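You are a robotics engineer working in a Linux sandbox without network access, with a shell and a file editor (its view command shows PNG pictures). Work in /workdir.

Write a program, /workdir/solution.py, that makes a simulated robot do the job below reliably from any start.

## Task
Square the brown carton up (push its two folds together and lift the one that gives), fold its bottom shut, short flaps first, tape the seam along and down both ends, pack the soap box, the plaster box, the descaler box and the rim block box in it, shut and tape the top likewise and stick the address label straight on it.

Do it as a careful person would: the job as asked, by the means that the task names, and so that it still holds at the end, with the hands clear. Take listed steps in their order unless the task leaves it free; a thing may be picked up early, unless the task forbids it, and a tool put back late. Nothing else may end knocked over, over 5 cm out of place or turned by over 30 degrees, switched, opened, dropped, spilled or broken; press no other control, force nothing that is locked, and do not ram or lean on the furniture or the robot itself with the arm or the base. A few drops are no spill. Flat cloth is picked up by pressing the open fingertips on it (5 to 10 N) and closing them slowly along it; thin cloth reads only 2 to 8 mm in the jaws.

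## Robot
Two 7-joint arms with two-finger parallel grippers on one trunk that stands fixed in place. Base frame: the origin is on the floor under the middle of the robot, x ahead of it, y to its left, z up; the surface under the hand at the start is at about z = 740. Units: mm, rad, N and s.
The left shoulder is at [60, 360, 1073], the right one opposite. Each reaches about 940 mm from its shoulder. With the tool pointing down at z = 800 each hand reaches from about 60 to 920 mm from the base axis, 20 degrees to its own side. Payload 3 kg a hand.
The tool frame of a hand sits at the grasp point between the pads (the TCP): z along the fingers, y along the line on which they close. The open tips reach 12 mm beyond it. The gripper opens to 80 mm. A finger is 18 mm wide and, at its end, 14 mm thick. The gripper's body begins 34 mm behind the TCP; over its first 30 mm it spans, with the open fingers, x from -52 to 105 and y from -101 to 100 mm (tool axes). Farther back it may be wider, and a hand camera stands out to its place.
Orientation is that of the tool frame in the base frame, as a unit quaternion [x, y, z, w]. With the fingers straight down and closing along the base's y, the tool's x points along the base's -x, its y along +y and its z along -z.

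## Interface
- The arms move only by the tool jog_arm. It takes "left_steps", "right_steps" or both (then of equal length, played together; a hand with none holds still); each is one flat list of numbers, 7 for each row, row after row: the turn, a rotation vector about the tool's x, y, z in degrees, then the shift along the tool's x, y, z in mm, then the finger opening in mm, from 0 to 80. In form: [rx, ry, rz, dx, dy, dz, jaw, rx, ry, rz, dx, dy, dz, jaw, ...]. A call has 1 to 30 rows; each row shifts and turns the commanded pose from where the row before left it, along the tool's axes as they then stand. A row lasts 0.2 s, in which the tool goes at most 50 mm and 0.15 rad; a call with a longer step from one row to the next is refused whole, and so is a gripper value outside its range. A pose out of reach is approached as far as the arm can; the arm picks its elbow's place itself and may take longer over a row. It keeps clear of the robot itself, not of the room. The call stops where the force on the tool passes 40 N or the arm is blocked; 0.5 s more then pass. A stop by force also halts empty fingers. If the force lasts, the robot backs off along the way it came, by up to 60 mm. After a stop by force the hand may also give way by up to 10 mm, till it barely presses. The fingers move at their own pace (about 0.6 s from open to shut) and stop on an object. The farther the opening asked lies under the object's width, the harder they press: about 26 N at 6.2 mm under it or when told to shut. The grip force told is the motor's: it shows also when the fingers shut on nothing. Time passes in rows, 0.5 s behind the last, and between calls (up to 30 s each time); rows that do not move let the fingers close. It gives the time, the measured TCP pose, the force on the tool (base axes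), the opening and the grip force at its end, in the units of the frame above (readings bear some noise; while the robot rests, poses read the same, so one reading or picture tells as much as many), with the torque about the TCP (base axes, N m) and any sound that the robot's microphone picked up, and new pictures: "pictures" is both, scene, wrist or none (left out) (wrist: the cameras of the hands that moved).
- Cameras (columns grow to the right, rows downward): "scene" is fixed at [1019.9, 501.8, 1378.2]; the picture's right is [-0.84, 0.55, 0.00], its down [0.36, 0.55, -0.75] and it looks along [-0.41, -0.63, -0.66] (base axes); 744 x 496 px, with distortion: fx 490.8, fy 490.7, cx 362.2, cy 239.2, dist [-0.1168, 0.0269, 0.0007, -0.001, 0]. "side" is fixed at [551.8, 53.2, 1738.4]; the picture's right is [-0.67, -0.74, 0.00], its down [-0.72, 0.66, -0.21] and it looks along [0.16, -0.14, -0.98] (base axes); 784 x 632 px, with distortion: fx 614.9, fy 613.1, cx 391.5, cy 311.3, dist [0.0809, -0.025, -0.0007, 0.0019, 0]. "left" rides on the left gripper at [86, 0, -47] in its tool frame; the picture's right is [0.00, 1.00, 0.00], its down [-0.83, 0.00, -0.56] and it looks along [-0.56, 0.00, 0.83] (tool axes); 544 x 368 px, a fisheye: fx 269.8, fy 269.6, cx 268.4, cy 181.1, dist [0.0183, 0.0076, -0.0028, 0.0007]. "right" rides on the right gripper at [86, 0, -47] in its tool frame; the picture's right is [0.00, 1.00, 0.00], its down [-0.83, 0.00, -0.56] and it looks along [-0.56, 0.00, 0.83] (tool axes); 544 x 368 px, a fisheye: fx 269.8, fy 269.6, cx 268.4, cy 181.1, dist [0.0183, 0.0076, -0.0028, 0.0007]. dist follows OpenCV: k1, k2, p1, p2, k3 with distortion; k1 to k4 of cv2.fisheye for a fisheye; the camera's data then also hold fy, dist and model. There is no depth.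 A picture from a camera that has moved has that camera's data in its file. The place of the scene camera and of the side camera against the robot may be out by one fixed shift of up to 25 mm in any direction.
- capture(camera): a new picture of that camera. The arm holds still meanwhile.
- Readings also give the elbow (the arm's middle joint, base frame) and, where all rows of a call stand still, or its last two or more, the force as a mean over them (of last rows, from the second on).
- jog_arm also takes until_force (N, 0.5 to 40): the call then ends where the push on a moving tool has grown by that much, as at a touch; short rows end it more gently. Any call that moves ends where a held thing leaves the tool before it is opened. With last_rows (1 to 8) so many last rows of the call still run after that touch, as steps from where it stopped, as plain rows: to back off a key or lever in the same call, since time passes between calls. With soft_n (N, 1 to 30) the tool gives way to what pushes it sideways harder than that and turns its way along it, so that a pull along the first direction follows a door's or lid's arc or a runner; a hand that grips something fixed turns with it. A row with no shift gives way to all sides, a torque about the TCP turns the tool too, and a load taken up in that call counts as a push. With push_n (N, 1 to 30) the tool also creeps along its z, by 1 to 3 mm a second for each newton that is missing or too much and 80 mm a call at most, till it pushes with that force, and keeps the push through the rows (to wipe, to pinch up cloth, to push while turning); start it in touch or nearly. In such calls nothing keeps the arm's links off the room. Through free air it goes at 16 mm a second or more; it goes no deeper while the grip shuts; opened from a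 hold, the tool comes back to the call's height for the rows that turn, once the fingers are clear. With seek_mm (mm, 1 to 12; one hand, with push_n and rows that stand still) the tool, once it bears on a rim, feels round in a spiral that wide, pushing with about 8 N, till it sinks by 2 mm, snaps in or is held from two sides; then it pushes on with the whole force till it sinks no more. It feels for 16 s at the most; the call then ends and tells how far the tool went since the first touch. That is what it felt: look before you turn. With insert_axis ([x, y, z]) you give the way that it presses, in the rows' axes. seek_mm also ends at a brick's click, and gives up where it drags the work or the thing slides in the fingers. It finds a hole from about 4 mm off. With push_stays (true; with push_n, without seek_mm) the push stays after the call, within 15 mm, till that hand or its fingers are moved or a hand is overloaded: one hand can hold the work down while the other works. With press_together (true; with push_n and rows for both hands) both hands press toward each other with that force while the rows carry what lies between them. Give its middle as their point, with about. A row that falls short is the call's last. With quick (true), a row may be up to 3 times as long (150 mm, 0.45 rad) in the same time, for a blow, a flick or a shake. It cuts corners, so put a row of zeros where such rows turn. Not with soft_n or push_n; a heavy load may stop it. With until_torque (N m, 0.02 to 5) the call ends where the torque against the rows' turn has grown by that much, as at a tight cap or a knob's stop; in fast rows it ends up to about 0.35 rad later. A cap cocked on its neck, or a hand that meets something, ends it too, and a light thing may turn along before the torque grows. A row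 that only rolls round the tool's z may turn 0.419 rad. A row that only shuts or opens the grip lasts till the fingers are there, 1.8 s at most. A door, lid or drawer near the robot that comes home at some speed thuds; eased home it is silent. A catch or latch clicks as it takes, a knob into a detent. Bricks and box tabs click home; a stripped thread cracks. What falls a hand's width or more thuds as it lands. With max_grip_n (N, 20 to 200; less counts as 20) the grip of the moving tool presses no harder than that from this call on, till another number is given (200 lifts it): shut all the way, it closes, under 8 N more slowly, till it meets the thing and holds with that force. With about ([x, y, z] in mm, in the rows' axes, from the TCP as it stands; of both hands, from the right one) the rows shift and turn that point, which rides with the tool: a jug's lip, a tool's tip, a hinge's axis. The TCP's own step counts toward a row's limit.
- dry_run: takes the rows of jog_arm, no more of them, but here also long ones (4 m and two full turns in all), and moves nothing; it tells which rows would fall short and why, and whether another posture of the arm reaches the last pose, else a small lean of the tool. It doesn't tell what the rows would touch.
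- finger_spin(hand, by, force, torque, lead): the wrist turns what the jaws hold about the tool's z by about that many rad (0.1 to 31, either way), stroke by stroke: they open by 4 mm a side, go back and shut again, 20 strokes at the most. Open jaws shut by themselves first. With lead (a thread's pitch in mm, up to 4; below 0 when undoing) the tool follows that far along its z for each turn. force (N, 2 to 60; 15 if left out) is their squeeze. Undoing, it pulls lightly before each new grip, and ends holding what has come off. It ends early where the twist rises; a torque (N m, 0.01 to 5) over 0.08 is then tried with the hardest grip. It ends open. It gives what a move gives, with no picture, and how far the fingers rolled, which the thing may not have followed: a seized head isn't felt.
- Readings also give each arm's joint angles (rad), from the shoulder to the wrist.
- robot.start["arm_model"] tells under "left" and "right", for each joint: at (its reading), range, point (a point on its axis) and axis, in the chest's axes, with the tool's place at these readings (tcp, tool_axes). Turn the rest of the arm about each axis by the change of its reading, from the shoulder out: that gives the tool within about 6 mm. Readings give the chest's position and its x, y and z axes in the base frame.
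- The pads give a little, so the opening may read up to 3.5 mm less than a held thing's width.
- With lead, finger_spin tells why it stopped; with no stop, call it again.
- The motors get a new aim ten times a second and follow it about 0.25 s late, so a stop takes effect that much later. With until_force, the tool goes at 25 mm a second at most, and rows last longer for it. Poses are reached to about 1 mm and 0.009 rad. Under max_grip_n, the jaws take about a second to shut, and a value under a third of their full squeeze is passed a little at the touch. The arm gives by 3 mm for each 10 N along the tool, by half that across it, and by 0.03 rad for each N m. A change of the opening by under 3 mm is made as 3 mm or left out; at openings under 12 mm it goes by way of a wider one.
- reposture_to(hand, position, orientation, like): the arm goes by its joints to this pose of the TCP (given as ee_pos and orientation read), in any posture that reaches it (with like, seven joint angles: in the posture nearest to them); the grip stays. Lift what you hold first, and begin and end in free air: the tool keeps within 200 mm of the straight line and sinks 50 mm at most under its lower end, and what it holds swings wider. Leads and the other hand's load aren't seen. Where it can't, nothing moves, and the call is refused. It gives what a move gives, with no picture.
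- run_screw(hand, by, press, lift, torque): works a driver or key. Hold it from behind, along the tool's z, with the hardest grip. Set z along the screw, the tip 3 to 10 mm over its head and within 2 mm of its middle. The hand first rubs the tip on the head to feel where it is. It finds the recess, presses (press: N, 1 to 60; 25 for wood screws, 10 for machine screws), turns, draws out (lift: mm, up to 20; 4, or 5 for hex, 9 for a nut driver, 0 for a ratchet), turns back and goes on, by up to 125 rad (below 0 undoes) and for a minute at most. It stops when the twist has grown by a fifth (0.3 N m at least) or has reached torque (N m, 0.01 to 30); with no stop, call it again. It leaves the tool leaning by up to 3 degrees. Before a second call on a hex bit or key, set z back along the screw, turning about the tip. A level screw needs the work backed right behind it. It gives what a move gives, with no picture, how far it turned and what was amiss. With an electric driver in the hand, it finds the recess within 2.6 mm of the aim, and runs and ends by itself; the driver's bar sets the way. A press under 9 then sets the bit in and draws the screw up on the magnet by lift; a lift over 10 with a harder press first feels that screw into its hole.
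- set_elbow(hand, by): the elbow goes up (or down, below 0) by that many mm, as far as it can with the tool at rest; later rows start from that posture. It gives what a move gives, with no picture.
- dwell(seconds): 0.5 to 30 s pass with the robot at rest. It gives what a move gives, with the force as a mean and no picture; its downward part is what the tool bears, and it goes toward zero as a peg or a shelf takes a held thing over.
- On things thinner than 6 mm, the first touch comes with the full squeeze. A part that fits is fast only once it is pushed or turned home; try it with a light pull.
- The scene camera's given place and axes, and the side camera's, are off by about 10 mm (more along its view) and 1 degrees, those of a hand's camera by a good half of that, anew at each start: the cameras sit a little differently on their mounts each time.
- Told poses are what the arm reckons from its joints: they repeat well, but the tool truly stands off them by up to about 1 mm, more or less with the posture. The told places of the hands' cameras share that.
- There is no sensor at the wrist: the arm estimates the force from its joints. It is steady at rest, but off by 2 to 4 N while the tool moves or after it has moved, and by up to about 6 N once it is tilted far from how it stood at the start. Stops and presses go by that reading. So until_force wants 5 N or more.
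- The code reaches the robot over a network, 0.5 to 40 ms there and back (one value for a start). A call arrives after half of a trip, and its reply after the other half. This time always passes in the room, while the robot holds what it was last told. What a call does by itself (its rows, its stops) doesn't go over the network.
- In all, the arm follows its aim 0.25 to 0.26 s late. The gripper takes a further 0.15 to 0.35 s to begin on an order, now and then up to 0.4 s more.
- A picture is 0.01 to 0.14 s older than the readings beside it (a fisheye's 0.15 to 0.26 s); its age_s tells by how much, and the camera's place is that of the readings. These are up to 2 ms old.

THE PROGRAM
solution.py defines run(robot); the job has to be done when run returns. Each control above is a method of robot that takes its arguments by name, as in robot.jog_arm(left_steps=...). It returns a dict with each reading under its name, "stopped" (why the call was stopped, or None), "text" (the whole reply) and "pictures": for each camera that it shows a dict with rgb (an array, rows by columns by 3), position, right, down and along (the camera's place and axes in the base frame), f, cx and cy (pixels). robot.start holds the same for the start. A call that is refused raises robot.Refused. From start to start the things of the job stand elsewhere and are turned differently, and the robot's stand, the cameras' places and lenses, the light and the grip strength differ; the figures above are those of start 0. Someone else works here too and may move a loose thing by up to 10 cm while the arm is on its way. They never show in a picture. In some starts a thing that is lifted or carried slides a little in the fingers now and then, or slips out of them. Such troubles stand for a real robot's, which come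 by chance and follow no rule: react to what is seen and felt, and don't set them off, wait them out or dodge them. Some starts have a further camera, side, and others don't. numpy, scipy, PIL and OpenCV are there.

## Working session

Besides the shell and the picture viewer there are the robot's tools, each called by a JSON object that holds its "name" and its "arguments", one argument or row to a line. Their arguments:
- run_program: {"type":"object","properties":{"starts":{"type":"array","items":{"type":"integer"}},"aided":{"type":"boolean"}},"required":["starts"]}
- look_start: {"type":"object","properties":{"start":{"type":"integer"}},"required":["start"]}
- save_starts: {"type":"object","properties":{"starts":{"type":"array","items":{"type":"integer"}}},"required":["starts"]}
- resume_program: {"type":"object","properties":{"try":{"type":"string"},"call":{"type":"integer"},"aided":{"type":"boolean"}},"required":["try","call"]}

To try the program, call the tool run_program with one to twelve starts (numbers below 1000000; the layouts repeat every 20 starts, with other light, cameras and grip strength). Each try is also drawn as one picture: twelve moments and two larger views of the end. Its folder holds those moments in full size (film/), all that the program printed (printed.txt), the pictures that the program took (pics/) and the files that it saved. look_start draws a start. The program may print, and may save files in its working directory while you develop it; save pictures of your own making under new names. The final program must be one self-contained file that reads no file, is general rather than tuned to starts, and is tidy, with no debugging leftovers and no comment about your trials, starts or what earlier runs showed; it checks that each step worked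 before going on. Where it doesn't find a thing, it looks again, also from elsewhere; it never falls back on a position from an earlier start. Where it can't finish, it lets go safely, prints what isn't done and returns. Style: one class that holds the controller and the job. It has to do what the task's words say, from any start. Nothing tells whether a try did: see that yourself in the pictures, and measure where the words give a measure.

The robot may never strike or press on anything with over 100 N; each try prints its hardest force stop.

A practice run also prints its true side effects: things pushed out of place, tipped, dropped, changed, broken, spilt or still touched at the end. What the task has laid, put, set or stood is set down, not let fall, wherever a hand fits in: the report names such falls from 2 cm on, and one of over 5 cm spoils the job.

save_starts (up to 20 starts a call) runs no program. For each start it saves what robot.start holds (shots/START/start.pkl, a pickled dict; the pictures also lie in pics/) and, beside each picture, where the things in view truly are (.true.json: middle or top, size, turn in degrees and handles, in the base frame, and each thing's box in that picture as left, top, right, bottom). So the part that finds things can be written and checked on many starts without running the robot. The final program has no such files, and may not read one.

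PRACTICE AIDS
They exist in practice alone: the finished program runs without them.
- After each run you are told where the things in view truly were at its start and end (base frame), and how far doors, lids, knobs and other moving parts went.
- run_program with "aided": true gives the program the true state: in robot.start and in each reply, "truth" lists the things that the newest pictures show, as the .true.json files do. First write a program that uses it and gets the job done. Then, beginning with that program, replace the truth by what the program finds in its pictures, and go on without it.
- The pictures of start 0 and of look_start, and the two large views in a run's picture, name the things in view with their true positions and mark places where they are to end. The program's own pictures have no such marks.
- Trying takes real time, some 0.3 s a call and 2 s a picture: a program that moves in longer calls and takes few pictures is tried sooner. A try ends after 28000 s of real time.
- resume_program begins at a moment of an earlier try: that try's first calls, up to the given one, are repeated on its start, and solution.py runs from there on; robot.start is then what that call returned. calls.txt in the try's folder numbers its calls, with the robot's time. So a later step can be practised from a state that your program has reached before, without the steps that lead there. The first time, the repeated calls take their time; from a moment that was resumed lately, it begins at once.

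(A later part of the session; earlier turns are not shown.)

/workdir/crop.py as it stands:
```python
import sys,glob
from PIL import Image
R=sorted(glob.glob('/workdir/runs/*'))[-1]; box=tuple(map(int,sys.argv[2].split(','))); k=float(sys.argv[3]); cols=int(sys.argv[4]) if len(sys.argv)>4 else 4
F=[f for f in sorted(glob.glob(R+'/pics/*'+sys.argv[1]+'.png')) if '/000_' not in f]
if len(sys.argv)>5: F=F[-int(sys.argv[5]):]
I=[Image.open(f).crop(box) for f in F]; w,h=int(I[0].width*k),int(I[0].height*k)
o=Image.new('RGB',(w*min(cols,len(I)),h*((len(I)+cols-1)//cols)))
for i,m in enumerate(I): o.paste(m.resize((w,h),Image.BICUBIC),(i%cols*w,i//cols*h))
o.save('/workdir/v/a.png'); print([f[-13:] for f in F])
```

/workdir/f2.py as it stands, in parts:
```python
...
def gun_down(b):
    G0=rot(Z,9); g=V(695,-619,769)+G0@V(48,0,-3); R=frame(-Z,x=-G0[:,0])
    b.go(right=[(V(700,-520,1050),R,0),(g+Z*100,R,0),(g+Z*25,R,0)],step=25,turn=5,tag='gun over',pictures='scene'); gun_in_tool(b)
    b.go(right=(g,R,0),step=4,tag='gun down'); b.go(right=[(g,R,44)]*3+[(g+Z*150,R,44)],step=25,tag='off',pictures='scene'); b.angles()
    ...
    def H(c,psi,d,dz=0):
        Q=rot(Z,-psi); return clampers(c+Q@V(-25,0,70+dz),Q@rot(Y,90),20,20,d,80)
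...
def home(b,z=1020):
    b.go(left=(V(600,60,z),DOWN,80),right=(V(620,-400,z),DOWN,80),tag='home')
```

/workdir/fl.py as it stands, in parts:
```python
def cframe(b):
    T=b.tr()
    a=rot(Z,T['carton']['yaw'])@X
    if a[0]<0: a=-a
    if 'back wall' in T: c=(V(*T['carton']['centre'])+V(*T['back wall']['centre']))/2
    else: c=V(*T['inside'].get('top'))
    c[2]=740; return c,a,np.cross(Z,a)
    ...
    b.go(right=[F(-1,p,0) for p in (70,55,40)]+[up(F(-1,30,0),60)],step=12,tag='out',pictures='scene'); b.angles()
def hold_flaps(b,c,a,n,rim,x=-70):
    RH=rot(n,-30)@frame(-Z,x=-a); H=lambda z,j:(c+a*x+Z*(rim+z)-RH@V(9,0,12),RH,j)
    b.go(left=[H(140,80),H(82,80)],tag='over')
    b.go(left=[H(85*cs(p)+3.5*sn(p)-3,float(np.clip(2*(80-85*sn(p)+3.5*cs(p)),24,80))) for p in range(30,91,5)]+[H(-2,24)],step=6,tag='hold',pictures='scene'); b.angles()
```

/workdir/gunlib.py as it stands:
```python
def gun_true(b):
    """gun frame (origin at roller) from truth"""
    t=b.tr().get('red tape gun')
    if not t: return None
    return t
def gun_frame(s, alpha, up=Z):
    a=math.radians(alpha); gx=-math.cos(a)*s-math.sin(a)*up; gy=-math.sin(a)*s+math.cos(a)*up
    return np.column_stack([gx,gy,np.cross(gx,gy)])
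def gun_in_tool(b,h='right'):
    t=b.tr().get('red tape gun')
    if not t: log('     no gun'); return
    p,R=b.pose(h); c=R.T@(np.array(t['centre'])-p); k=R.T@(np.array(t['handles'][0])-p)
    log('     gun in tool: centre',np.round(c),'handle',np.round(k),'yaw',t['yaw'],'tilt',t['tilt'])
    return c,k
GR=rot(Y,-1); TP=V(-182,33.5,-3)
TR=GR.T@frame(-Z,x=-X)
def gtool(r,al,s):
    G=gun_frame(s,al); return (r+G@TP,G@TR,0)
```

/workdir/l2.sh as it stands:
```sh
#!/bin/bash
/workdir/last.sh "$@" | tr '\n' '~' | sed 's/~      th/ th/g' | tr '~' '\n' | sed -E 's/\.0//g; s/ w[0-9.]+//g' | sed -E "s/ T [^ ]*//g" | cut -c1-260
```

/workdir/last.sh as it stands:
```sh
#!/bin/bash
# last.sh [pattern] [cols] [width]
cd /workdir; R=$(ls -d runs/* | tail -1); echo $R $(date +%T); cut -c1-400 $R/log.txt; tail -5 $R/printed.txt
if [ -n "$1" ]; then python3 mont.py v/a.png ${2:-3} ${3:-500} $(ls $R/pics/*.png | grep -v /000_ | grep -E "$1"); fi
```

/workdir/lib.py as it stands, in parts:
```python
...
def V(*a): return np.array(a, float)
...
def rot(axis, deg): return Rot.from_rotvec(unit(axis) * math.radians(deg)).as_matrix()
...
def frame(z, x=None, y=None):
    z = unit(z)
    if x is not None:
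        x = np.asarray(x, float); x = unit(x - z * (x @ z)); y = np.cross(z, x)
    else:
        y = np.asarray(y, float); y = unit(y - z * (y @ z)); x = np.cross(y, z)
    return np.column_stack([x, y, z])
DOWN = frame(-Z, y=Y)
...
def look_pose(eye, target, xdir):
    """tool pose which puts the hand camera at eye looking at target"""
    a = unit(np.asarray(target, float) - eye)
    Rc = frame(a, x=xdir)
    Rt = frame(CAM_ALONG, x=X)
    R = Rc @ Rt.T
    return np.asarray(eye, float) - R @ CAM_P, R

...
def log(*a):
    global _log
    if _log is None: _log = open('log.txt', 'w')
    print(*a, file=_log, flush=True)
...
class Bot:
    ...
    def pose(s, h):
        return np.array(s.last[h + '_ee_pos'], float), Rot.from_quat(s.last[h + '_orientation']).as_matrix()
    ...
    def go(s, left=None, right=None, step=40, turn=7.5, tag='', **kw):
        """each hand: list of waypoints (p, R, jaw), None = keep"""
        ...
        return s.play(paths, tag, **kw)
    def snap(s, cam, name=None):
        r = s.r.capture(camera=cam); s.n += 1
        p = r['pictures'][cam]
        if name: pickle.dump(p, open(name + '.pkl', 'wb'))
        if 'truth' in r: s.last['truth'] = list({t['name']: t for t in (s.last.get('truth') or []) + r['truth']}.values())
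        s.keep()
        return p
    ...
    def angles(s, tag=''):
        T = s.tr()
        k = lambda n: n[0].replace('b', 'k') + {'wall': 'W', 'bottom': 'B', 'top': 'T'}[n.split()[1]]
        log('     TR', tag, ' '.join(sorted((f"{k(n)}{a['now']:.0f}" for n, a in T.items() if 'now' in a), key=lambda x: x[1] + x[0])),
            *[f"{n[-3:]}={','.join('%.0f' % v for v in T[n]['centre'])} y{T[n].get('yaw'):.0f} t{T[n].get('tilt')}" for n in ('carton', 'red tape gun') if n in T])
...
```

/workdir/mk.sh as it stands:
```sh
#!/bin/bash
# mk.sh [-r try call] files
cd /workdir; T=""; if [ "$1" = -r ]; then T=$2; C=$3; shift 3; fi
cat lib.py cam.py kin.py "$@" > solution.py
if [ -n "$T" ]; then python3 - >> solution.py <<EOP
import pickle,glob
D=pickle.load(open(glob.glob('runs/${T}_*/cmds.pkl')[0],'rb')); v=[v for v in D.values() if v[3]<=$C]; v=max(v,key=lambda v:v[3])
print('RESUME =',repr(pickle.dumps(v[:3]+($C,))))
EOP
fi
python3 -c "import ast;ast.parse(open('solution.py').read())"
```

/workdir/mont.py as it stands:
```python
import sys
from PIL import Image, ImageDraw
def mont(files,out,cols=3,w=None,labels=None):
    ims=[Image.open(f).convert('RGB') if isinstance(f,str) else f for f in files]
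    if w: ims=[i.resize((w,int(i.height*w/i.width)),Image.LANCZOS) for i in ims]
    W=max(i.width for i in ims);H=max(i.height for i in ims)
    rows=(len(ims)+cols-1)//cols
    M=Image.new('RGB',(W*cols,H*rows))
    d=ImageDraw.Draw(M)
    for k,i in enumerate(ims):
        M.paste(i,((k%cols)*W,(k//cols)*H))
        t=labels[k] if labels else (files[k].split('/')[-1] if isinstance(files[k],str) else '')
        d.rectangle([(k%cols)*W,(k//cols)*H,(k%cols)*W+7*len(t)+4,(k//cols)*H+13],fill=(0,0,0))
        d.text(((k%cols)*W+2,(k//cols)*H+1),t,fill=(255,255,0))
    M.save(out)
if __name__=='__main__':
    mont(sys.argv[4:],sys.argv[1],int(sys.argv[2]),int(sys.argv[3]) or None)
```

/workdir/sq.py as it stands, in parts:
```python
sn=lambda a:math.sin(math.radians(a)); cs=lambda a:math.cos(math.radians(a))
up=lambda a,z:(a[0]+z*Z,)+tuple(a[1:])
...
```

```bash
cd /workdir && ./l2.sh 'scene' 3 500 > v/l.txt; grep -nE "^ +\[|!" v/l.txt | head; sed -n '/approach/,$p' v/l.txt | sed -E 's/ [fklr]B90//g; s/ yNone tNone//; s/ton=/ /' | cut -c1-170;  python3 mont.py v/a.png 4 400 $(ls runs/053*/pics/*scene.png | tail -8)
```

```text
12:    [660, -177, 763]
16:    [730, -175, 764]
28:    [665, -177, 759]
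32:    [687, -175, 760]
44:    [634, -174, 762]
56:    [651, -174, 792]
[181] 388s approach | l 628,-37,809 err -1,-4,4/0 F 2.3,4,-3.3 | r 630,-259,808 err 1,3,2/0 F -0.8,0.3,1.7
      car [650, -61, 792] y0 t90; back wall=[657, -234, 792];
[182] 390s clamp | l 630,-45,808 err 1,4,2/0 F 0.2,18,-2.4 | r 632,-250,807 err 3,-5,1/0 F 0.7,-13.1,1
      car [650, -61, 792] y0 t90; back wall=[657, -234, 792];
[183] 390s  | l 630,-46,820 err 2,4,2/0 F 0.1,19,-4.5 | r 631,-250,819 err 2,-5,2/0 F 0,-12.1,-0.1
      car [650, -61, 792] y0 t90; back wall=[657, -234, 792];
[184] 394s shift | l 701,-70,809 err 3,4,3/0 F 6.5,15.1,-3.4 | r 635,-264,806 err 0,-5,1/0 F -4.4,-12,1.5
      car [699, -86, 792] y-19 t90; back wall=[649, -252, 792];
[185] 395s open | l 707,-50,808 err -1,-4,3/0 F 2.2,2.6,-3.4 | r 626,-285,807 err 1,3,2/0 F -0.5,1,0.7
      car [699, -86, 792] y-19 t90; back wall=[649, -252, 792];
[186] 397s away | l 716,-26,978 err -0,-4,3/0 F 1.3,5,-3.3 | r 618,-309,977 err 1,2,1/0 F 0.1,0.4,-0.5
[187] 401s home | l 599,56,1022 err -1,-4,2/0 F -0.4,0.4,-0.3 | r 622,-398,1021 err 2,2,1/0 F 0,0.5,-0.7
[ 674. -169.  740.] [ 0.94551858 -0.32556815  0.        ]
[190] 405s over | l 480,-134,952 err -1,-5,4/0 F -1.8,2.2,-0.3 | r 852,-201,962 err 2,1,2/0 F 1,-0.8,0.2
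[191] 406s  | l 480,-135,897 err -0,-5,3/0 F -2.3,2.4,0.4 | r 852,-201,916 err 2,2,2/0 F 1.7,-0.1,1.6
     TR  fT-0 kT0 lT0 rT3 kW92 lW88 rW88  699,-86,792 y-19 t90
[192] 409s ph(10, 30, 60, 90) | l 544,-156,850 err 1,-5,8/1 F -0.1,2.6,6.6 | r 795,-181,867 err 2,1,4/1 F -2,-1.1,5.2
     TR  fT-0 kT0 lT82 rT84 kW92 lW88 rW88  699,-86,792 y-19 t90
[193] 410s ph(110, 120) | l 539,-154,833 err 2,-5,8/1 F 3.1,-1.1,5.7 | r 800,-182,850 err 0,3,4/1 F -6.1,0,6.5
     TR  fT-0 kT0 lT111 rT108 kW92 lW88 rW88  699,-86,792 y-19 t90
[194] 411s ph(134,) | l 533,-152,829 err 2,-5,7/1 F 5.4,-0.4,4.2 | r 805,-182,845 err -1,4,2/1 F -7,2.5,5.2
     TR  fT-0 kT0 lT124 rT122 kW92 lW88 rW88  699,-86,792 y-19 t90
[196] 415s out | l 490,-138,952 err -1,-4,3/0 F -0.6,1.1,-0.9 | r 839,-196,961 err 2,2,1/0 F 0.1,0.6,-0.3
     TR  fT-0 kT0 lT63 rT62 kW92 lW88 rW88  699,-86,792 y-19 t90
[ 674.  -169.5  740. ] [ 0.94551858 -0.32556815  0.        ]
[199] 418s left out | l 606,14,981 err -0,-4,3/0 F 0.5,2.6,-4.9
[200] 424s roll | r 679,-162,1029 err 3,1,2/1 F -0.3,-0.6,0.4
[201] 425s A over | r 676,-168,919 err 2,2,2/1 F -0.1,0.5,-0.7
     TR  fT-0 kT0 lT63 rT62 kW92 lW88 rW88  699,-86,792 y-19 t90
[202] 428s A down | r 676,-170,854 err 3,4,6/0 F -0.3,1.3,8.7
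     TR  fT-0 kT-0 lT91 rT91 kW92 lW88 rW88  699,-86,792 y-19 t90
[204] 430s  | l 564,-47,954 err -1,-4,2/0 F 3.7,4.9,-2.5
[205] 431s  | l 564,-47,941 err -1,-5,3/0 F 2.1,3.8,-3.3
[206] 432s B on | l 563,-47,938 err -1,-5,6/1 F 2.4,3.6,4.4
[207] 436s B45 | l 544,-106,914 err -0,-4,5/1 F 0.1,5.9,2.9
     TR  fT43 kT-0 lT91 rT91 kW92 lW88 rW88  699,-86,792 y-19 t90
[208] 441s A out | r 512,-199,963 err 2,3,2/0 F -0.1,-0.6,-0.4
     TR  fT42 kT0 lT89 rT84 kW92 lW88 rW88  699,-90,792 y-20 t90
[209] 443s B(55, 65) | l 537,-126,890 err -1,-6,6/1 F 1.2,3.3,4.1
     TR  fT62 kT0 lT89 rT87 kW92 lW88 rW88  699,-90,792 y-20 t90
[210] 444s B(75, 82) | l 534,-135,864 err -1,-6,5/1 F 1.2,2.6,1
     TR  fT79 kT0 lT90 rT89 kW92 lW88 rW88  699,-90,792 y-20 t90
[211] 449s out | l 580,-1,988 err -1,-4,4/0 F 0.8,3.5,-3.6
     TR  fT37 kT0 lT89 rT83 kW92 lW88 rW88  699,-90,792 y-20 t90
[212] 450s  | r 512,-199,940 err 2,3,2/0 F 0.2,0.4,-0.2
[213] 451s R on | r 512,-199,937 err 3,3,5/1 F -3,0,10.2
[214] 456s R45 | r 533,-139,913 err 3,3,5/1 F 0.6,-0.6,7.8
     TR  fT31 kT43 lT87 rT87 kW90 lW90 rW90  705,-88,792 y-20 t90
[215] 457s R(55, 65) | r 540,-121,887 err 3,3,4/1 F -0.2,0,5.5
     TR  fT31 kT64 lT88 rT88 kW90 lW90 rW90  705,-88,792 y-20 t90
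[216] 459s R(75, 82) | r 542,-113,862 err 3,3,4/0 F 1.7,0.3,3.9
     TR  fT31 kT80 lT89 rT89 kW90 lW90 rW90  705,-88,792 y-20 t90
[217] 462s out | r 527,-158,988 err 3,2,2/0 F 0,0.2,-0.6
     TR  fT31 kT37 lT86 rT86 kW90 lW90 rW90  704,-89,792 y-19 t90
[ 675.5 -171.   740. ] [ 0.94551858 -0.32556815  0.        ]
[220] 468s to gun | r 743,-609,885 err 0,3,-1/0 F -0.1,0.4,1
[221] 471s over | l 610,-154,942 err -1,-5,3/0 F -2.9,0.7,0
[222] 476s hold | l 610,-155,876 err -1,-7,21/1 F -6.8,0.1,28.5
     TR  fT50 kT75 lT89 rT89 kW90 lW90  710,-83,792 y-22 t90 gun=785,-585,769 y9 t0
```

```bash
cd /workdir && python3 - <<'E'
s=open('lib.py').read()
s=s.replace("    def snap(s, cam","""    def sync(s, *hands, g=0.8):
        for h in hands or ('left', 'right'):
            p, R = s.pose(h); q, S = s.cmd[h]
            s.cmd[h] = (q + g * (p - q), S @ Rot.from_rotvec(g * Rot.from_matrix(S.T @ R).as_rotvec()).as_matrix())
    def snap(s, cam""")
open('lib.py','w').write(s)
s=open('fl.py').read()
i=s.index('def hold_flaps')
s=s[:i]+'''def hold_flaps(b,c,a,n,rim,x=-70):
    RH=rot(n,-30)@frame(-Z,x=-a); H=lambda z,j:(c+a*x+Z*(rim+z)-RH@V(9,0,12),RH,j)
    b.go(left=[H(140,80),H(90,80)],tag='over'); b.sync('left'); b.go(left=H(80,80))
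    for W in ((30,35,40,45),(50,55,60,65,70),(75,80,85,90,93)):
        b.go(left=[H(85*cs(p)+3.5*sn(p)-2,float(np.clip(2*(83-85*sn(p-8)),30,80))) for p in W],step=4,tag='hold'); b.angles()
'''
open('fl.py','w').write(s)
E
cat > tp.py <<'E'
def gun_pick(b):
    G0=rot(Z,9); g=V(695,-619,769)+G0@V(48,0,-3); R=frame(-Z,x=-G0[:,0])
    b.go(right=[(g+50*Z,R,44)]); b.sync('right'); b.go(right=(g,R,44),step=15)
    b.go(right=[(None,None,0)]*5,tag='grip')
    b.go(right=[(g+150*Z,R,0),(V(700,-520,1000),R,0)],step=15,tag='lift',pictures='scene'); gun_in_tool(b)
def tape(b,c,a,n,rim):
    T=lambda x,z,al,y=0: gtool(c+a*x+n*y+Z*(rim+3.5+z),al,-a)
    def st(tag,*W,step=4,pic=None,**k):
        b.go(right=[T(*w) for w in W],step=step,turn=3 if step<10 else 5,tag=tag,**k)
        if pic: b.snap(pic); gun_in_tool(b)
    st('hang',(100,90,80,-130),(160,60,90),(160,-62,100),step=25); b.sync('right')
    st('near',(142,-62,100),step=8,pic='scene')
    st('touch',(120,-62,100),step=3)
    st('up',(120,-42,100)); st('up',(120,-22,100)); st('up',(121,-3,100))
    st('corner',(126,8,97),(126,16,93),(120,19,90),(110,18,86)); b.angles()
    st('press',(106,7,82),step=2); b.angles()
    st('top',(70,5,80),(30,5,80),(-5,5,80),step=6,pic='scene'); b.angles()
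    RL=rot(a,-45)@frame(-Z,x=n); L=lambda z,x=10,y=48:(c+a*x+n*y+Z*(rim+3.5+z)-RL@V(9,0,12),RL,80)
    p,R,j=*b.cmd['left'],b.jaw['left']
    b.go(left=[(p+Z*25,R,j)],step=5,tag='left up'); b.angles()
    b.go(left=[(p+Z*60-a*40+n*30,R,j),(c-a*110+n*170+Z*(rim+90),rot(a,-30)@frame(-Z,x=n-a),80),L(50,10,80),L(12)],tag='hop'); b.sync('left')
    b.go(left=L(-6),step=3,tag='hold2'); b.angles()
    st('top',(-50,5,70),(-90,6,55),(-116,7,44),step=6,pic='scene'); b.angles()
    st('out',(-130,12,40),(-150,12,32),(-152,-6,25),step=6,pic='scene')
    st('touch',(-124,-6,25),step=3)
    for z in (-20,-35,-50,-65): st(f'z{z}',(-124,z,25))
    b.snap('scene'); gun_in_tool(b)
    for al in (35,45,55,65): st(f'al{al}',(-124-max(0,al-42)*.3,-65,al))
    st('off',(-160,-60,60),(-200,-40,60),step=8,pic='scene')
    st('off',(-200,100,80,-200),step=30)
    b.go(left=up(b.cmd['left'],80)); b.angles()
E
cat > e16.py <<'E'
def main(robot):
    b = Bot(robot); rim=102; c=b.mem['c']; a=b.mem['a']; n=np.cross(Z,a); b.sync()
    hold_flaps(b,c,a,n,rim)
    b.snap('side'); b.snap('scene'); b.angles(); c,a,n=cframe(b); log(c,a); b.mem.update(c=c,a=a)
    gun_pick(b); tape(b,c,a,n,rim)
    gun_down(b); home(b); b.snap('side'); b.snap('scene')
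E
./mk.sh -r 053 220 sq.py fl.py gunlib.py f2.py pk.py tp.py e16.py
```

```text
(no output)
```

{"name": "resume_program", "arguments": {
  "try": "053_start8",
  "call": 220,
  "aided": true
}}

```text
start 8: the program ran to its end; ended at 580 s after 52 calls; force stops 0; side effects: plaster box was let fall 2 cm into its place; picture: runs/054_start8/film.png
truly, at the start (base frame, mm): brown carton middle [760.0, -165.0, 742.0], turned -90.0 degrees; soap box middle [770.0, 40.0, 755.0], turned -87.0 degrees; brown carton inside top [715.0, -165.0, 828.0], turned -90.0 degrees; plaster box middle [770.0, 165.0, 753.0], turned -94.0 degrees; descaler box middle [675.0, 40.0, 757.0], turned -92.0 degrees; rim block box middle [675.0, 165.0, 756.0], turned -85.0 degrees; address label middle [895.0, 70.0, 815.0], turned -90.0 degrees; brown carton back bottom flap middle [666.0, -335.0, 752.0], turned to 0.0 degrees (shut 90.0, open 0.0); brown carton right bottom flap middle [670.0, -370.0, 745.0], turned to -0.0 degrees (shut 90.0, open 0.0); brown carton back wall middle [760.0, -335.0, 752.0], turned to 178.0 degrees (shut 90.0, open 0.0); brown carton front bottom flap middle [666.0, -165.0, 742.0], turned to 0.0 degrees (shut 90.0, open 0.0); brown carton right wall middle [760.0, -370.0, 745.0], turned to 2.0 degrees (shut 90.0, open 0.0); brown carton left bottom flap middle [670.0, -130.0, 749.0], turned to 0.0 degrees (shut 90.0, open 0.0); brown carton left wall middle [760.0, -130.0, 749.0], turned to 2.0 degrees (shut 90.0, open 0.0); label feeder middle [921.0, 70.0, 777.0], turned -90.0 degrees; brown carton back top flap middle [854.0, -335.0, 752.0], turned to 0.0 degrees (shut 90.0, open 0.0)
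truly, at the end (base frame, mm): brown carton middle [717.0, -79.0, 792.0], turned -24.0 degrees; soap box middle [669.0, -183.0, 791.0], turned -114.0 degrees; descaler box middle [749.0, -217.0, 764.0], turned -116.0 degrees; address label middle [895.0, 70.0, 815.0], turned -90.0 degrees; brown carton left top flap middle [610.0, -127.0, 839.0], turned to 90.0 degrees (shut 90.0, open 0.0); brown carton front top flap middle [700.0, -118.0, 843.0], turned to 90.3 degrees (shut 90.0, open 0.0); brown carton back top flap middle [665.0, -198.0, 843.0], turned to 90.2 degrees (shut 90.0, open 0.0); brown carton back wall middle [648.0, -238.0, 792.0], turned to 90.2 degrees (shut 90.0, open 0.0); brown carton left wall middle [571.0, -109.0, 792.0], turned to 89.8 degrees (shut 90.0, open 0.0); brown carton right top flap middle [754.0, -190.0, 839.0], turned to 90.0 degrees (shut 90.0, open 0.0); brown carton left bottom flap middle [610.0, -127.0, 745.0], turned to 89.7 degrees (shut 90.0, open 0.0); brown carton right wall middle [794.0, -207.0, 792.0], turned to 89.8 degrees (shut 90.0, open 0.0); brown carton back bottom flap middle [665.0, -198.0, 742.0], turned to 90.0 degrees (shut 90.0, open 0.0); red tape gun middle [784.0, -588.0, 769.0], turned 9.0 degrees; brown carton right bottom flap middle [754.0, -190.0, 745.0], turned to 89.7 degrees (shut 90.0, open 0.0); label feeder middle [921.0, 70.0, 777.0], turned -90.0 degrees
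truly, parts that move: brown carton back bottom flap turns from 90 (shut) to 0 (open) degrees: 0 at the start, 0 to 90.2 on the way, 90 at the end; brown carton right bottom flap turns from 90 (shut) to 0 (open) degrees: -0 at the start, -0 to 89.9 on the way, 89.7 at the end; brown carton back wall turns from 90 (shut) to 0 (open) degrees: 178 at the start, 90.2 to 178 on the way, 90.2 at the end; brown carton front bottom flap turns from 90 (shut) to 0 (open) degrees: 0 at the start, 0 to 90.2 on the way, 90 at the end; brown carton right wall turns from 90 (shut) to 0 (open) degrees: 2 at the start, 2 to 89.8 on the way, 89.8 at the end; brown carton left bottom flap turns from 90 (shut) to 0 (open) degrees: 0 at the start, 0 to 89.9 on the way, 89.7 at the end; brown carton left wall turns from 90 (shut) to 0 (open) degrees: 2 at the start, 2 to 89.8 on the way, 89.8 at the end; brown carton back top flap turns from 90 (shut) to 0 (open) degrees: 0 at the start, -0.5 to 90.3 on the way, 90.2 at the end
```

```bash
cd /workdir && cat > l3.sh <<'E'
#!/bin/bash
/workdir/l2.sh "$@" | sed -E 's/ yNone tNone//; s/ton=/ /; s/gun in tool: /G /; s/ [fklr][BW](8[89]|9[012])//g' | tr '\n' '~' | sed -E 's/~ +(TR|G|!)/ \1/g' | tr '~' '\n' | cut -c1-${W:-200}
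E
chmod +x l3.sh; ./l3.sh scene 4 400; python3 crop.py scene 150,120,480,420 1.1 4
```

```text
runs/054_start8 01:00:59
[221] 471s over | l 611,-150,946 F -3.2,0.3,0
[222] 472s  | l 611,-149,937 F -1.9,1.4,0.5
[223] 474s hold | l 610,-150,920 err -1,-1,2/0 F -4.3,0.5,6.1 TR  fT44 kT38 lT87 rT87  708,-83,792 y-22 t90 gun=785,-585,769 y9 t0
[224] 476s hold | l 610,-151,892 err -1,-2,4/0 F -2.8,-1.8,8.6 TR  fT68 kT60 lT88 rT88  713,-80,792 y-24 t90 gun=785,-585,769 y9 t0
[225] 479s hold | l 612,-147,860 err 1,2,6/0 F -3.8,5.9,12.1 TR  fT90 kT90 lT90 rT90  715,-78,792 y-24 t90 gun=785,-585,769 y9 t0 TR  fT90 kT90 lT90 rT90  715,-78,792 y-24 t90 gun=785,-585,769 y9 t0
[ 679.  -157.5  740. ] [ 0.91354546 -0.40673664  0.        ]
[228] 480s  | r 742,-611,816 F -0.3,0.5,0.6
[229] 481s  | r 742,-612,767 F 0,-0.9,1.7
[230] 483s grip | r 742,-611,767 F -1.5,-1.7,4.6
[231] 488s lift | r 699,-521,1000 F -0.6,-0.4,-5 G centre [-47.  17.  -2.] handle [47.  0. -2.] yaw 9 tilt 0
[233] 497s hang | r 885,-247,959 err -0,-1,2/0 F -2.1,-0.3,-3.8
[234] 498s near | r 869,-239,957 F 0.4,0.2,-3.6 G centre [-46.  17.  -3.] handle [47.  0. -2.] yaw 151 tilt 91
[236] 500s touch | r 851,-232,958 err 2,-2,1/1 F 4.1,-1.2,-4.1 ! heard: rip
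[237] 502s up | r 850,-231,977 F 1.3,-0.7,-5.7 ! heard: rip
[238] 503s up | r 850,-231,997 F 2.1,-0.2,-4.5 ! heard: snap, rip
[239] 505s up | r 851,-231,1016 F 3,0.1,-5.1
[240] 509s corner | r 800,-207,1048 F 0.4,0.7,-2.7 TR  fT90 kT90 lT90 rT90  714,-79,792 y-24 t90 gun=818,-217,1001 y-16 t90
[241] 512s press | r 785,-199,1049 err 0,2,11/0 F 0.6,0.3,23.1 ! heard: rip TR  fT90 kT90 lT90 rT90  714,-79,792 y-24 t90 gun=806,-211,1004 y-23 t90
[242] 517s top | r 678,-153,1040 err 1,-0,5/2 F 2.6,-1,13 ! heard: rip, rip G centre [-41.  27.  -3.] handle [ 47. -11.  -1.] yaw -24 tilt 90 TR  fT90 kT90 lT90 rT90  714,-79,792 y-24 t90 gun=709,-170
[244] 519s left up | l 611,-148,878 F -3.4,3.5,-6.5 TR  fT90 kT90 lT90 rT90  714,-79,792 y-24 t90 gun=709,-170,1006 y-24 t90
[245] 523s hop | l 709,-116,874 F 1.5,4.4,-1.4
[246] 525s hold2 | l 709,-116,860 err 0,0,6/0 F -2.5,6.1,9.7 TR  fT90 kT90 lT90 rT90  714,-79,792 y-24 t90 gun=708,-169,1006 y-24 t90
[248] 534s top | r 476,-65,1004 F 0.1,-0.2,0.6 ! heard: rip G centre [-43.  19.  -3.] handle [50. -1. -2.] yaw -24 tilt 90 TR  fT90 kT90 lT90 rT90  714,-79,792 y-24 t90 gun=515,-85,988 y-24 t90
[250] 538s out | r 403,-32,947 F -0.6,0.9,-4.5 G centre [-44.  17.  -3.] handle [48.  0. -2.] yaw -24 tilt 90
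[252] 541s touch | r 427,-42,948 err -2,1,1/1 F -5.6,2.4,-3.6 ! heard: rip
[253] 542s z-20 | r 427,-42,933 err -2,1,0/1 F -3.7,1.3,-3.3
[254] 544s z-35 | r 427,-42,919 err -2,1,1/1 F -4.2,1.8,-4.3 ! heard: rip
[255] 545s z-50 | r 426,-43,903 err -3,0,0/1 F -3.3,2.7,-3.8 ! heard: snap, rip
[256] 546s z-65 | r 427,-42,889 err -3,0,1/1 F -4.5,0.9,-3.6 ! heard: rip G centre [-46.  14.  -3.] handle [49.  4. -2.] yaw -24 tilt 90
[258] 549s al35 | r 448,-51,913 F -1.6,1.2,-4.6
[259] 551s al45 | r 467,-60,934 err -3,1,2/1 F -8.4,3.6,-1.5
[260] 553s al55 | r 488,-68,952 err -5,4,3/1 F -13.3,5.8,5.9
[261] 555s al65 | r 514,-77,966 err -4,5,6/1 F -14.7,6.4,15.5
[262] 558s off | r 441,-48,981 F 0.5,0.2,-2.9 G centre [-45.  17.  -3.] handle [49.  1. -2.] yaw -23 tilt 90
[264] 561s off | r 418,-256,1132 F 0.2,0.5,-4.6 ! heard: snap
[265] 562s  | l 709,-115,934 F 0.5,5.1,-1.8 TR  fT90 kT90 lT90 rT90  717,-79,792 y-24 t90 gun=440,-268,1091 y-21 t90
[267] 571s gun over | r 743,-610,792 F -0.1,-0.3,-0.9 G centre [-45.  17.   5.] handle [48. -0. -7.] yaw 9 tilt 7
[268] 573s gun down | r 742,-611,769 err -0,0,3/0 F -1.9,0.2,2.7
[269] 576s off | r 742,-612,916 F 1,-1.2,-0.6 TR  fT90 kT90 lT90 rT90  717,-79,792 y-24 t90 gun=784,-588,769 y9 t0
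[270] 580s home | l 600,60,1019 F 0.3,1.8,-0.9 | r 621,-400,1020 F 0.1,-0.4,-0.4
['287_scene.png', '291_scene.png', '295_scene.png', '303_scene.png', '309_scene.png', '311_scene.png', '317_scene.png', '323_scene.png', '327_scene.png', '329_scene.png', '332_scene.png']
```

View /workdir/runs/054_start8/film.png

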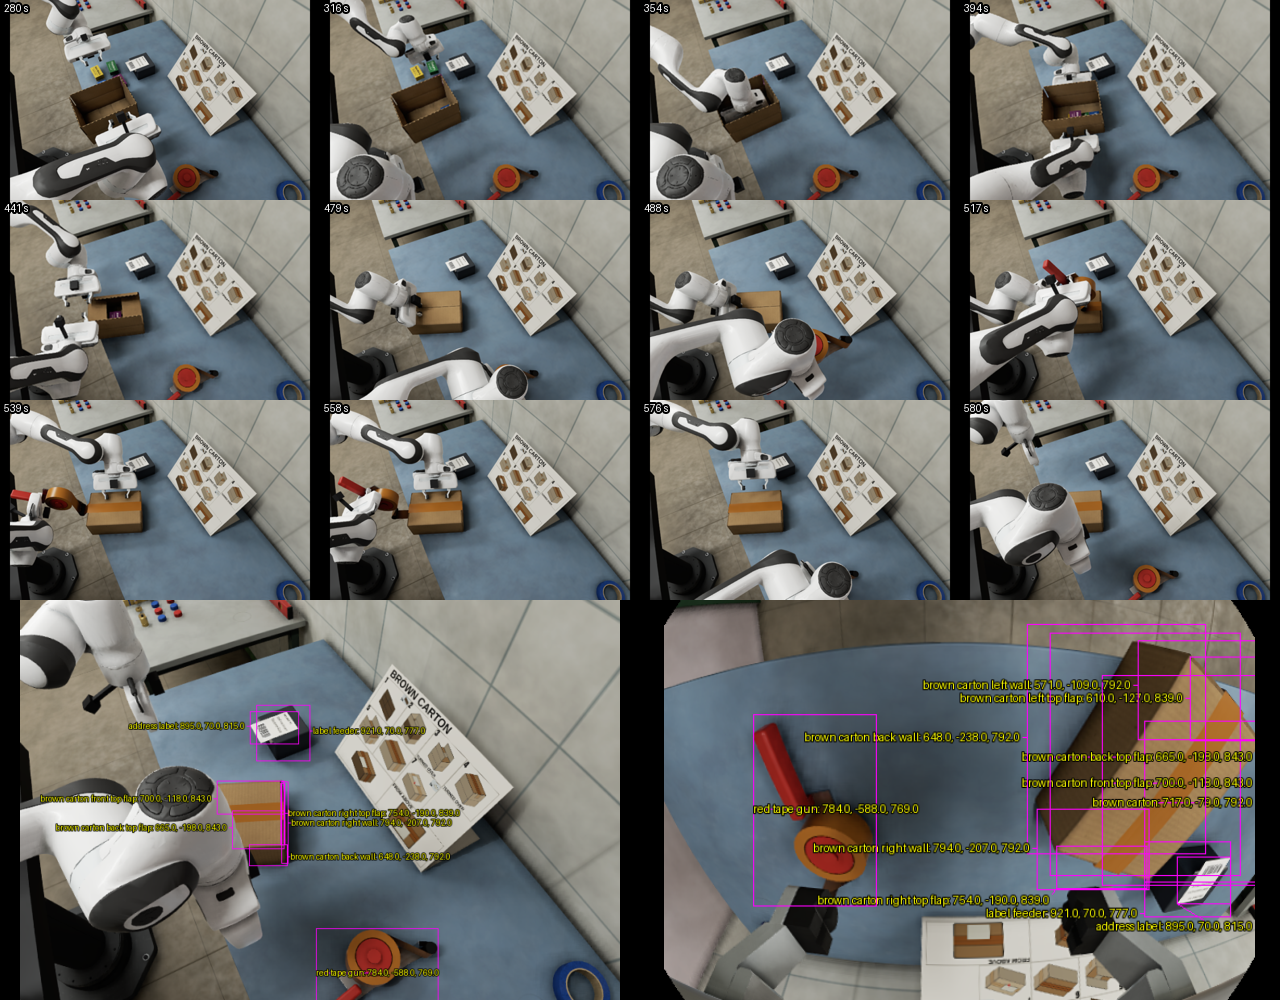

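```bash
cd /workdir && cat > e17.py <<'E'
def main(robot):
    b = Bot(robot); c=V(682,-158,740); a=rot(Z,-24)@X; n=np.cross(Z,a); b.verbose=True
    p,R=look_pose(c-a*260+Z*150,c-a*120+Z*50,-a); b.go(left=(p,R,80),pictures='wrist')
    b.go(left=(V(560,100,1000),DOWN,80))
    p,R=look_pose(c+a*230-n*40+Z*170,c+a*120+Z*50,a)
    b.go(right=[(V(750,-350,1000),frame(-Z,x=-Y),80),(p+Z*40,R,80),(p,R,80)],pictures='wrist')
    b.snap('scene'); b.snap('side')
E
./mk.sh -r 054 270 sq.py fl.py gunlib.py f2.py e17.py
```

```text
(no output)
```

{"name": "resume_program", "arguments": {
  "try": "054_start8",
  "call": 270,
  "aided": false
}}

```text
start 8: the program ran to its end; ended at 587 s after 4 calls; force stops 0; side effects: plaster box was let fall 2 cm into its place; picture: runs/055_start8/film.png
truly, at the start (base frame, mm): brown carton middle [760.0, -165.0, 742.0], turned -90.0 degrees; soap box middle [770.0, 40.0, 755.0], turned -87.0 degrees; brown carton inside top [715.0, -165.0, 828.0], turned -90.0 degrees; plaster box middle [770.0, 165.0, 753.0], turned -94.0 degrees; descaler box middle [675.0, 40.0, 757.0], turned -92.0 degrees; rim block box middle [675.0, 165.0, 756.0], turned -85.0 degrees; address label middle [895.0, 70.0, 815.0], turned -90.0 degrees; brown carton back bottom flap middle [666.0, -335.0, 752.0], turned to 0.0 degrees (shut 90.0, open 0.0); brown carton right bottom flap middle [670.0, -370.0, 745.0], turned to -0.0 degrees (shut 90.0, open 0.0); brown carton back wall middle [760.0, -335.0, 752.0], turned to 178.0 degrees (shut 90.0, open 0.0); brown carton front bottom flap middle [666.0, -165.0, 742.0], turned to 0.0 degrees (shut 90.0, open 0.0); brown carton right wall middle [760.0, -370.0, 745.0], turned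 to 2.0 degrees (shut 90.0, open 0.0); brown carton left bottom flap middle [670.0, -130.0, 749.0], turned to 0.0 degrees (shut 90.0, open 0.0); brown carton left wall middle [760.0, -130.0, 749.0], turned to 2.0 degrees (shut 90.0, open 0.0); label feeder middle [921.0, 70.0, 777.0], turned -90.0 degrees; brown carton back top flap middle [854.0, -335.0, 752.0], turned to 0.0 degrees (shut 90.0, open 0.0)
truly, at the end (base frame, mm): brown carton middle [711.0, -72.0, 792.0], turned -26.0 degrees; soap box middle [658.0, -173.0, 791.0], turned -117.0 degrees; brown carton inside top [672.0, -149.0, 748.0], turned -26.0 degrees; plaster box middle [691.0, -187.0, 760.0], turned -118.0 degrees; rim block box middle [643.0, -165.0, 762.0], turned -118.0 degrees; address label middle [895.0, 70.0, 815.0], turned -90.0 degrees; brown carton right top flap middle [743.0, -184.0, 841.0], turned to 87.6 degrees (shut 90.0, open 0.0); brown carton back top flap middle [649.0, -197.0, 869.0], turned to 52.4 degrees (shut 90.0, open 0.0); red tape gun middle [897.0, -341.0, 767.0], turned -97.0 degrees; brown carton right wall middle [782.0, -204.0, 792.0], turned to 89.8 degrees (shut 90.0, open 0.0); brown carton back wall middle [634.0, -228.0, 792.0], turned to 90.2 degrees (shut 90.0, open 0.0); brown carton left top flap middle [602.0, -115.0, 841.0], turned to 87.6 degrees (shut 90.0, open 0.0); brown carton front top flap middle [696.0, -102.0, 869.0], turned to 52.5 degrees (shut 90.0, open 0.0); brown carton right bottom flap middle [743.0, -184.0, 745.0], turned to 89.7 degrees (shut 90.0, open 0.0); brown carton left wall middle [563.0, -96.0, 792.0], turned to 89.8 degrees (shut 90.0, open 0.0); brown carton left bottom flap middle [602.0, -115.0, 745.0], turned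 to 89.7 degrees (shut 90.0, open 0.0)
truly, parts that move: brown carton back bottom flap turns from 90 (shut) to 0 (open) degrees: 0 at the start, 0 to 0 on the way, 0 at the end; brown carton right bottom flap turns from 90 (shut) to 0 (open) degrees: -0 at the start, -0 to 89.7 on the way, 89.7 at the end; brown carton back wall turns from 90 (shut) to 0 (open) degrees: 178 at the start, 90.2 to 178 on the way, 90.2 at the end; brown carton front bottom flap turns from 90 (shut) to 0 (open) degrees: 0 at the start, 0 to 90 on the way, 90 at the end; brown carton right wall turns from 90 (shut) to 0 (open) degrees: 2 at the start, 2 to 89.8 on the way, 89.8 at the end; brown carton left bottom flap turns from 90 (shut) to 0 (open) degrees: 0 at the start, 0 to 89.7 on the way, 89.7 at the end; brown carton left wall turns from 90 (shut) to 0 (open) degrees: 2 at the start, 2 to 89.8 on the way, 89.8 at the end; brown carton back top flap turns from 90 (shut) to 0 (open) degrees: 0 at the start, 0 to 90.3 on the way, 52.4 at the end
```

{"name": "resume_program", "arguments": {
  "try": "054_start8",
  "call": 270,
  "aided": true
}}

```text
start 8: the program ran to its end; ended at 587 s after 4 calls; force stops 0; side effects: plaster box was let fall 2 cm into its place; picture: runs/056_start8/film.png
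truly, at the start (base frame, mm): brown carton middle [760.0, -165.0, 742.0], turned -90.0 degrees; soap box middle [770.0, 40.0, 755.0], turned -87.0 degrees; brown carton inside top [715.0, -165.0, 828.0], turned -90.0 degrees; plaster box middle [770.0, 165.0, 753.0], turned -94.0 degrees; descaler box middle [675.0, 40.0, 757.0], turned -92.0 degrees; rim block box middle [675.0, 165.0, 756.0], turned -85.0 degrees; address label middle [895.0, 70.0, 815.0], turned -90.0 degrees; brown carton back bottom flap middle [666.0, -335.0, 752.0], turned to 0.0 degrees (shut 90.0, open 0.0); brown carton right bottom flap middle [670.0, -370.0, 745.0], turned to -0.0 degrees (shut 90.0, open 0.0); brown carton back wall middle [760.0, -335.0, 752.0], turned to 178.0 degrees (shut 90.0, open 0.0); brown carton front bottom flap middle [666.0, -165.0, 742.0], turned to 0.0 degrees (shut 90.0, open 0.0); brown carton right wall middle [760.0, -370.0, 745.0], turned to 2.0 degrees (shut 90.0, open 0.0); brown carton left bottom flap middle [670.0, -130.0, 749.0], turned to 0.0 degrees (shut 90.0, open 0.0); brown carton left wall middle [760.0, -130.0, 749.0], turned to 2.0 degrees (shut 90.0, open 0.0); label feeder middle [921.0, 70.0, 777.0], turned -90.0 degrees; brown carton back top flap middle [854.0, -335.0, 752.0], turned to 0.0 degrees (shut 90.0, open 0.0)
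truly, at the end (base frame, mm): brown carton middle [711.0, -72.0, 792.0], turned -26.0 degrees; soap box middle [658.0, -173.0, 791.0], turned -117.0 degrees; plaster box middle [691.0, -187.0, 760.0], turned -118.0 degrees; address label middle [895.0, 70.0, 815.0], turned -90.0 degrees; brown carton right top flap middle [743.0, -184.0, 841.0], turned to 87.6 degrees (shut 90.0, open 0.0); brown carton back top flap middle [649.0, -197.0, 869.0], turned to 52.4 degrees (shut 90.0, open 0.0); red tape gun middle [897.0, -341.0, 767.0], turned -97.0 degrees; brown carton right wall middle [782.0, -204.0, 792.0], turned to 89.8 degrees (shut 90.0, open 0.0); brown carton back wall middle [634.0, -228.0, 792.0], turned to 90.2 degrees (shut 90.0, open 0.0); brown carton left top flap middle [602.0, -115.0, 841.0], turned to 87.6 degrees (shut 90.0, open 0.0); brown carton front top flap middle [696.0, -102.0, 869.0], turned to 52.5 degrees (shut 90.0, open 0.0); brown carton left wall middle [563.0, -96.0, 792.0], turned to 89.8 degrees (shut 90.0, open 0.0); brown carton left bottom flap middle [602.0, -115.0, 745.0], turned to 89.7 degrees (shut 90.0, open 0.0); carton leaflet middle [1129.0, -250.0, 873.0], turned -90.0 degrees; label feeder middle [921.0, 70.0, 777.0], turned -90.0 degrees
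truly, parts that move: brown carton back bottom flap turns from 90 (shut) to 0 (open) degrees: 0 at the start, 0 to 0 on the way, 0 at the end; brown carton right bottom flap turns from 90 (shut) to 0 (open) degrees: -0 at the start, -0 to -0 on the way, -0 at the end; brown carton back wall turns from 90 (shut) to 0 (open) degrees: 178 at the start, 90.2 to 178 on the way, 90.2 at the end; brown carton front bottom flap turns from 90 (shut) to 0 (open) degrees: 0 at the start, 0 to 90 on the way, 90 at the end; brown carton right wall turns from 90 (shut) to 0 (open) degrees: 2 at the start, 2 to 89.8 on the way, 89.8 at the end; brown carton left bottom flap turns from 90 (shut) to 0 (open) degrees: 0 at the start, 0 to 89.7 on the way, 89.7 at the end; brown carton left wall turns from 90 (shut) to 0 (open) degrees: 2 at the start, 2 to 89.8 on the way, 89.8 at the end; brown carton back top flap turns from 90 (shut) to 0 (open) degrees: 0 at the start, 0 to 52.4 on the way, 52.4 at the end
```

View /workdir/runs/056_start8/film.png

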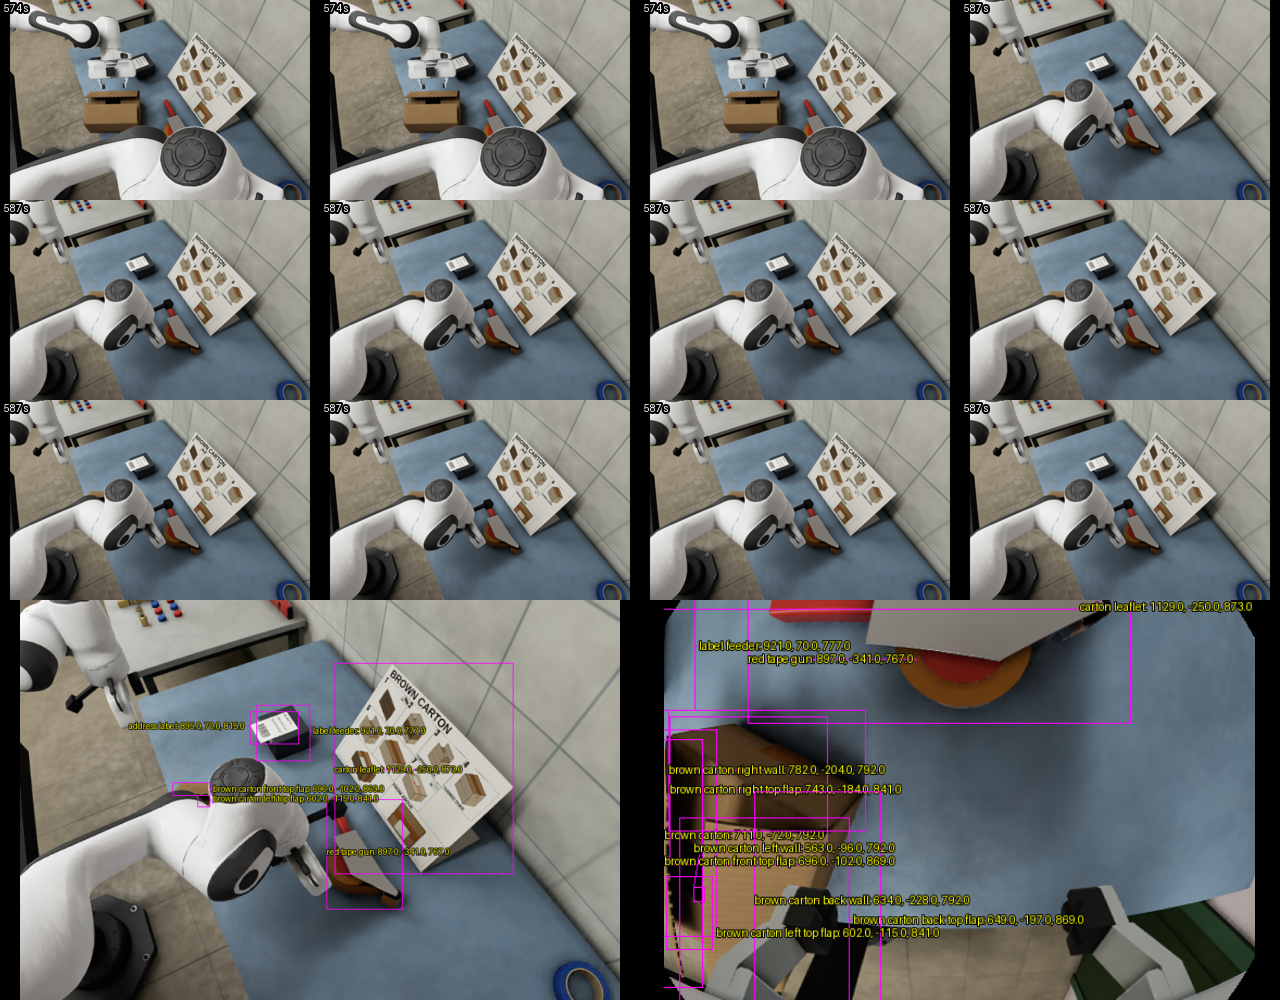

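```bash
cd /workdir && ls runs/056_start8 runs/056_start8/pics | head -30; sed -n '219,232p' runs/054_start8/calls.txt | cut -c1-150; echo; sed -n '219,232p' runs/056_start8/calls.txt | cut -c1-150; tail -5 runs/056_start8/calls.txt | cut -c1-150;  tail -3 runs/054_start8/calls.txt | cut -c1-150
```

```text
runs/056_start8:
calls.txt
cmds.pkl
film
film.png
log.txt
pics
printed.txt
solution.py

runs/056_start8/pics:
337_left.json
337_left.png
339_right.json
339_right.png
340_scene.json
340_scene.png
219 461.9 s capture
220 467.5 s jog_arm
221 471.1 s jog_arm
222 471.9 s jog_arm
223 473.8 s jog_arm
224 476.4 s jog_arm
225 478.9 s jog_arm
226 478.9 s capture
227 479.0 s capture
228 480.0 s jog_arm
229 481.3 s jog_arm
230 483.4 s jog_arm
231 487.7 s jog_arm
232 494.3 s jog_arm

219 461.9 s capture
220 467.5 s jog_arm
221 471.1 s jog_arm
222 471.9 s jog_arm
223 473.8 s jog_arm
224 476.4 s jog_arm
225 478.9 s jog_arm
226 478.9 s capture
227 479.0 s capture
228 480.0 s jog_arm
229 481.3 s jog_arm
230 483.4 s jog_arm
231 487.7 s jog_arm
232 494.3 s jog_arm
270 577.9 s jog_arm
271 579.6 s jog_arm
272 581.4 s jog_arm
273 587.3 s jog_arm
274 587.3 s capture
270 580.1 s jog_arm
271 580.1 s capture
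272 580.2 s capture
```

```bash
cd /workdir && paste <(sed -n '231,245p' runs/054_start8/calls.txt) <(sed -n '231,245p' runs/056_start8/calls.txt); diff <(head -230 runs/054_start8/calls.txt) <(head -230 runs/056_start8/calls.txt) | head; cat runs/056_start8/printed.txt | head -5; python3 mont.py v/a.png 4 400 $(ls runs/054*/pics/*scene.png | tail -10 | head -8)
```

```text
231 487.7 s jog_arm	231 487.7 s jog_arm
232 494.3 s jog_arm	232 494.3 s jog_arm
233 496.8 s jog_arm	233 496.8 s jog_arm
234 497.9 s jog_arm	234 497.9 s jog_arm
235 498.0 s capture	235 498.0 s capture
236 500.1 s jog_arm	236 500.1 s jog_arm
237 501.7 s jog_arm	237 501.7 s jog_arm
238 503.2 s jog_arm	238 503.2 s jog_arm
239 504.8 s jog_arm	239 504.8 s jog_arm
240 509.3 s jog_arm	240 509.3 s jog_arm
241 511.8 s jog_arm	241 511.8 s jog_arm
242 516.6 s jog_arm	242 516.6 s jog_arm
243 516.6 s capture	243 516.6 s capture
244 518.7 s jog_arm	244 518.7 s jog_arm
245 523.1 s jog_arm	245 523.1 s jog_arm
```

View /workdir/v/a.png

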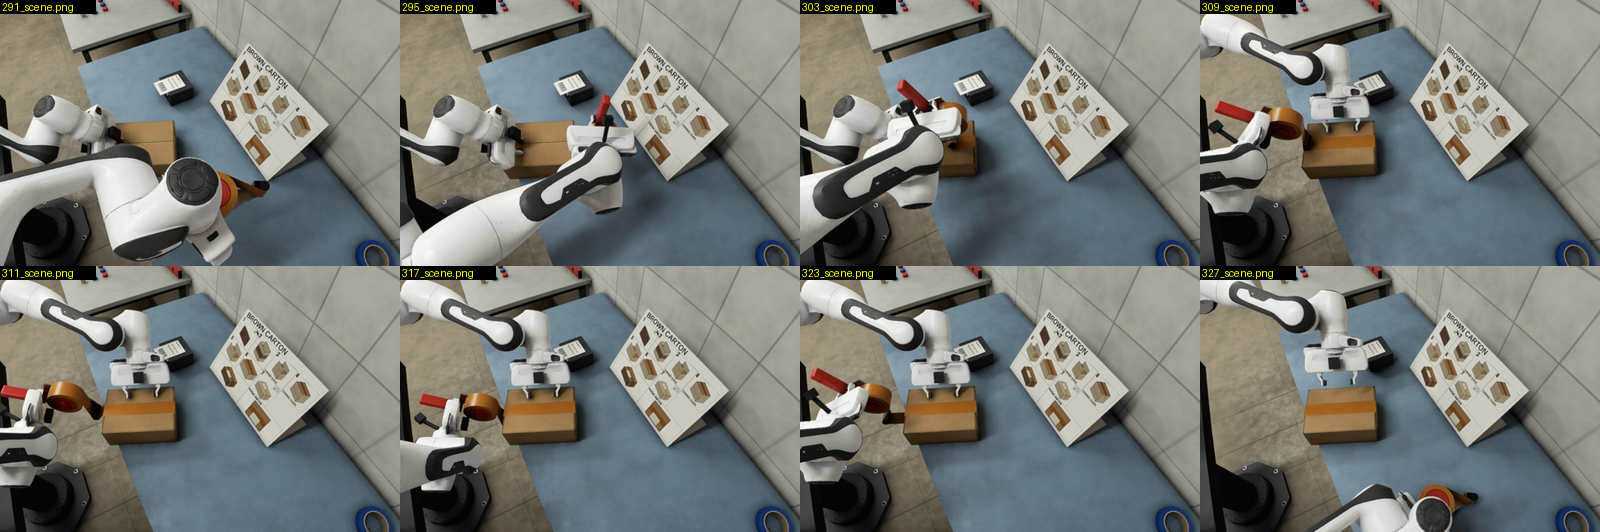

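```bash
cd /workdir && diff runs/054_start8/calls.txt runs/056_start8/calls.txt | head -12
```

```text
270,272c270,274
< 270 580.1 s jog_arm
< 271 580.1 s capture
< 272 580.2 s capture
---
> 270 577.9 s jog_arm
> 271 579.6 s jog_arm
> 272 581.4 s jog_arm
> 273 587.3 s jog_arm
> 274 587.3 s capture
```

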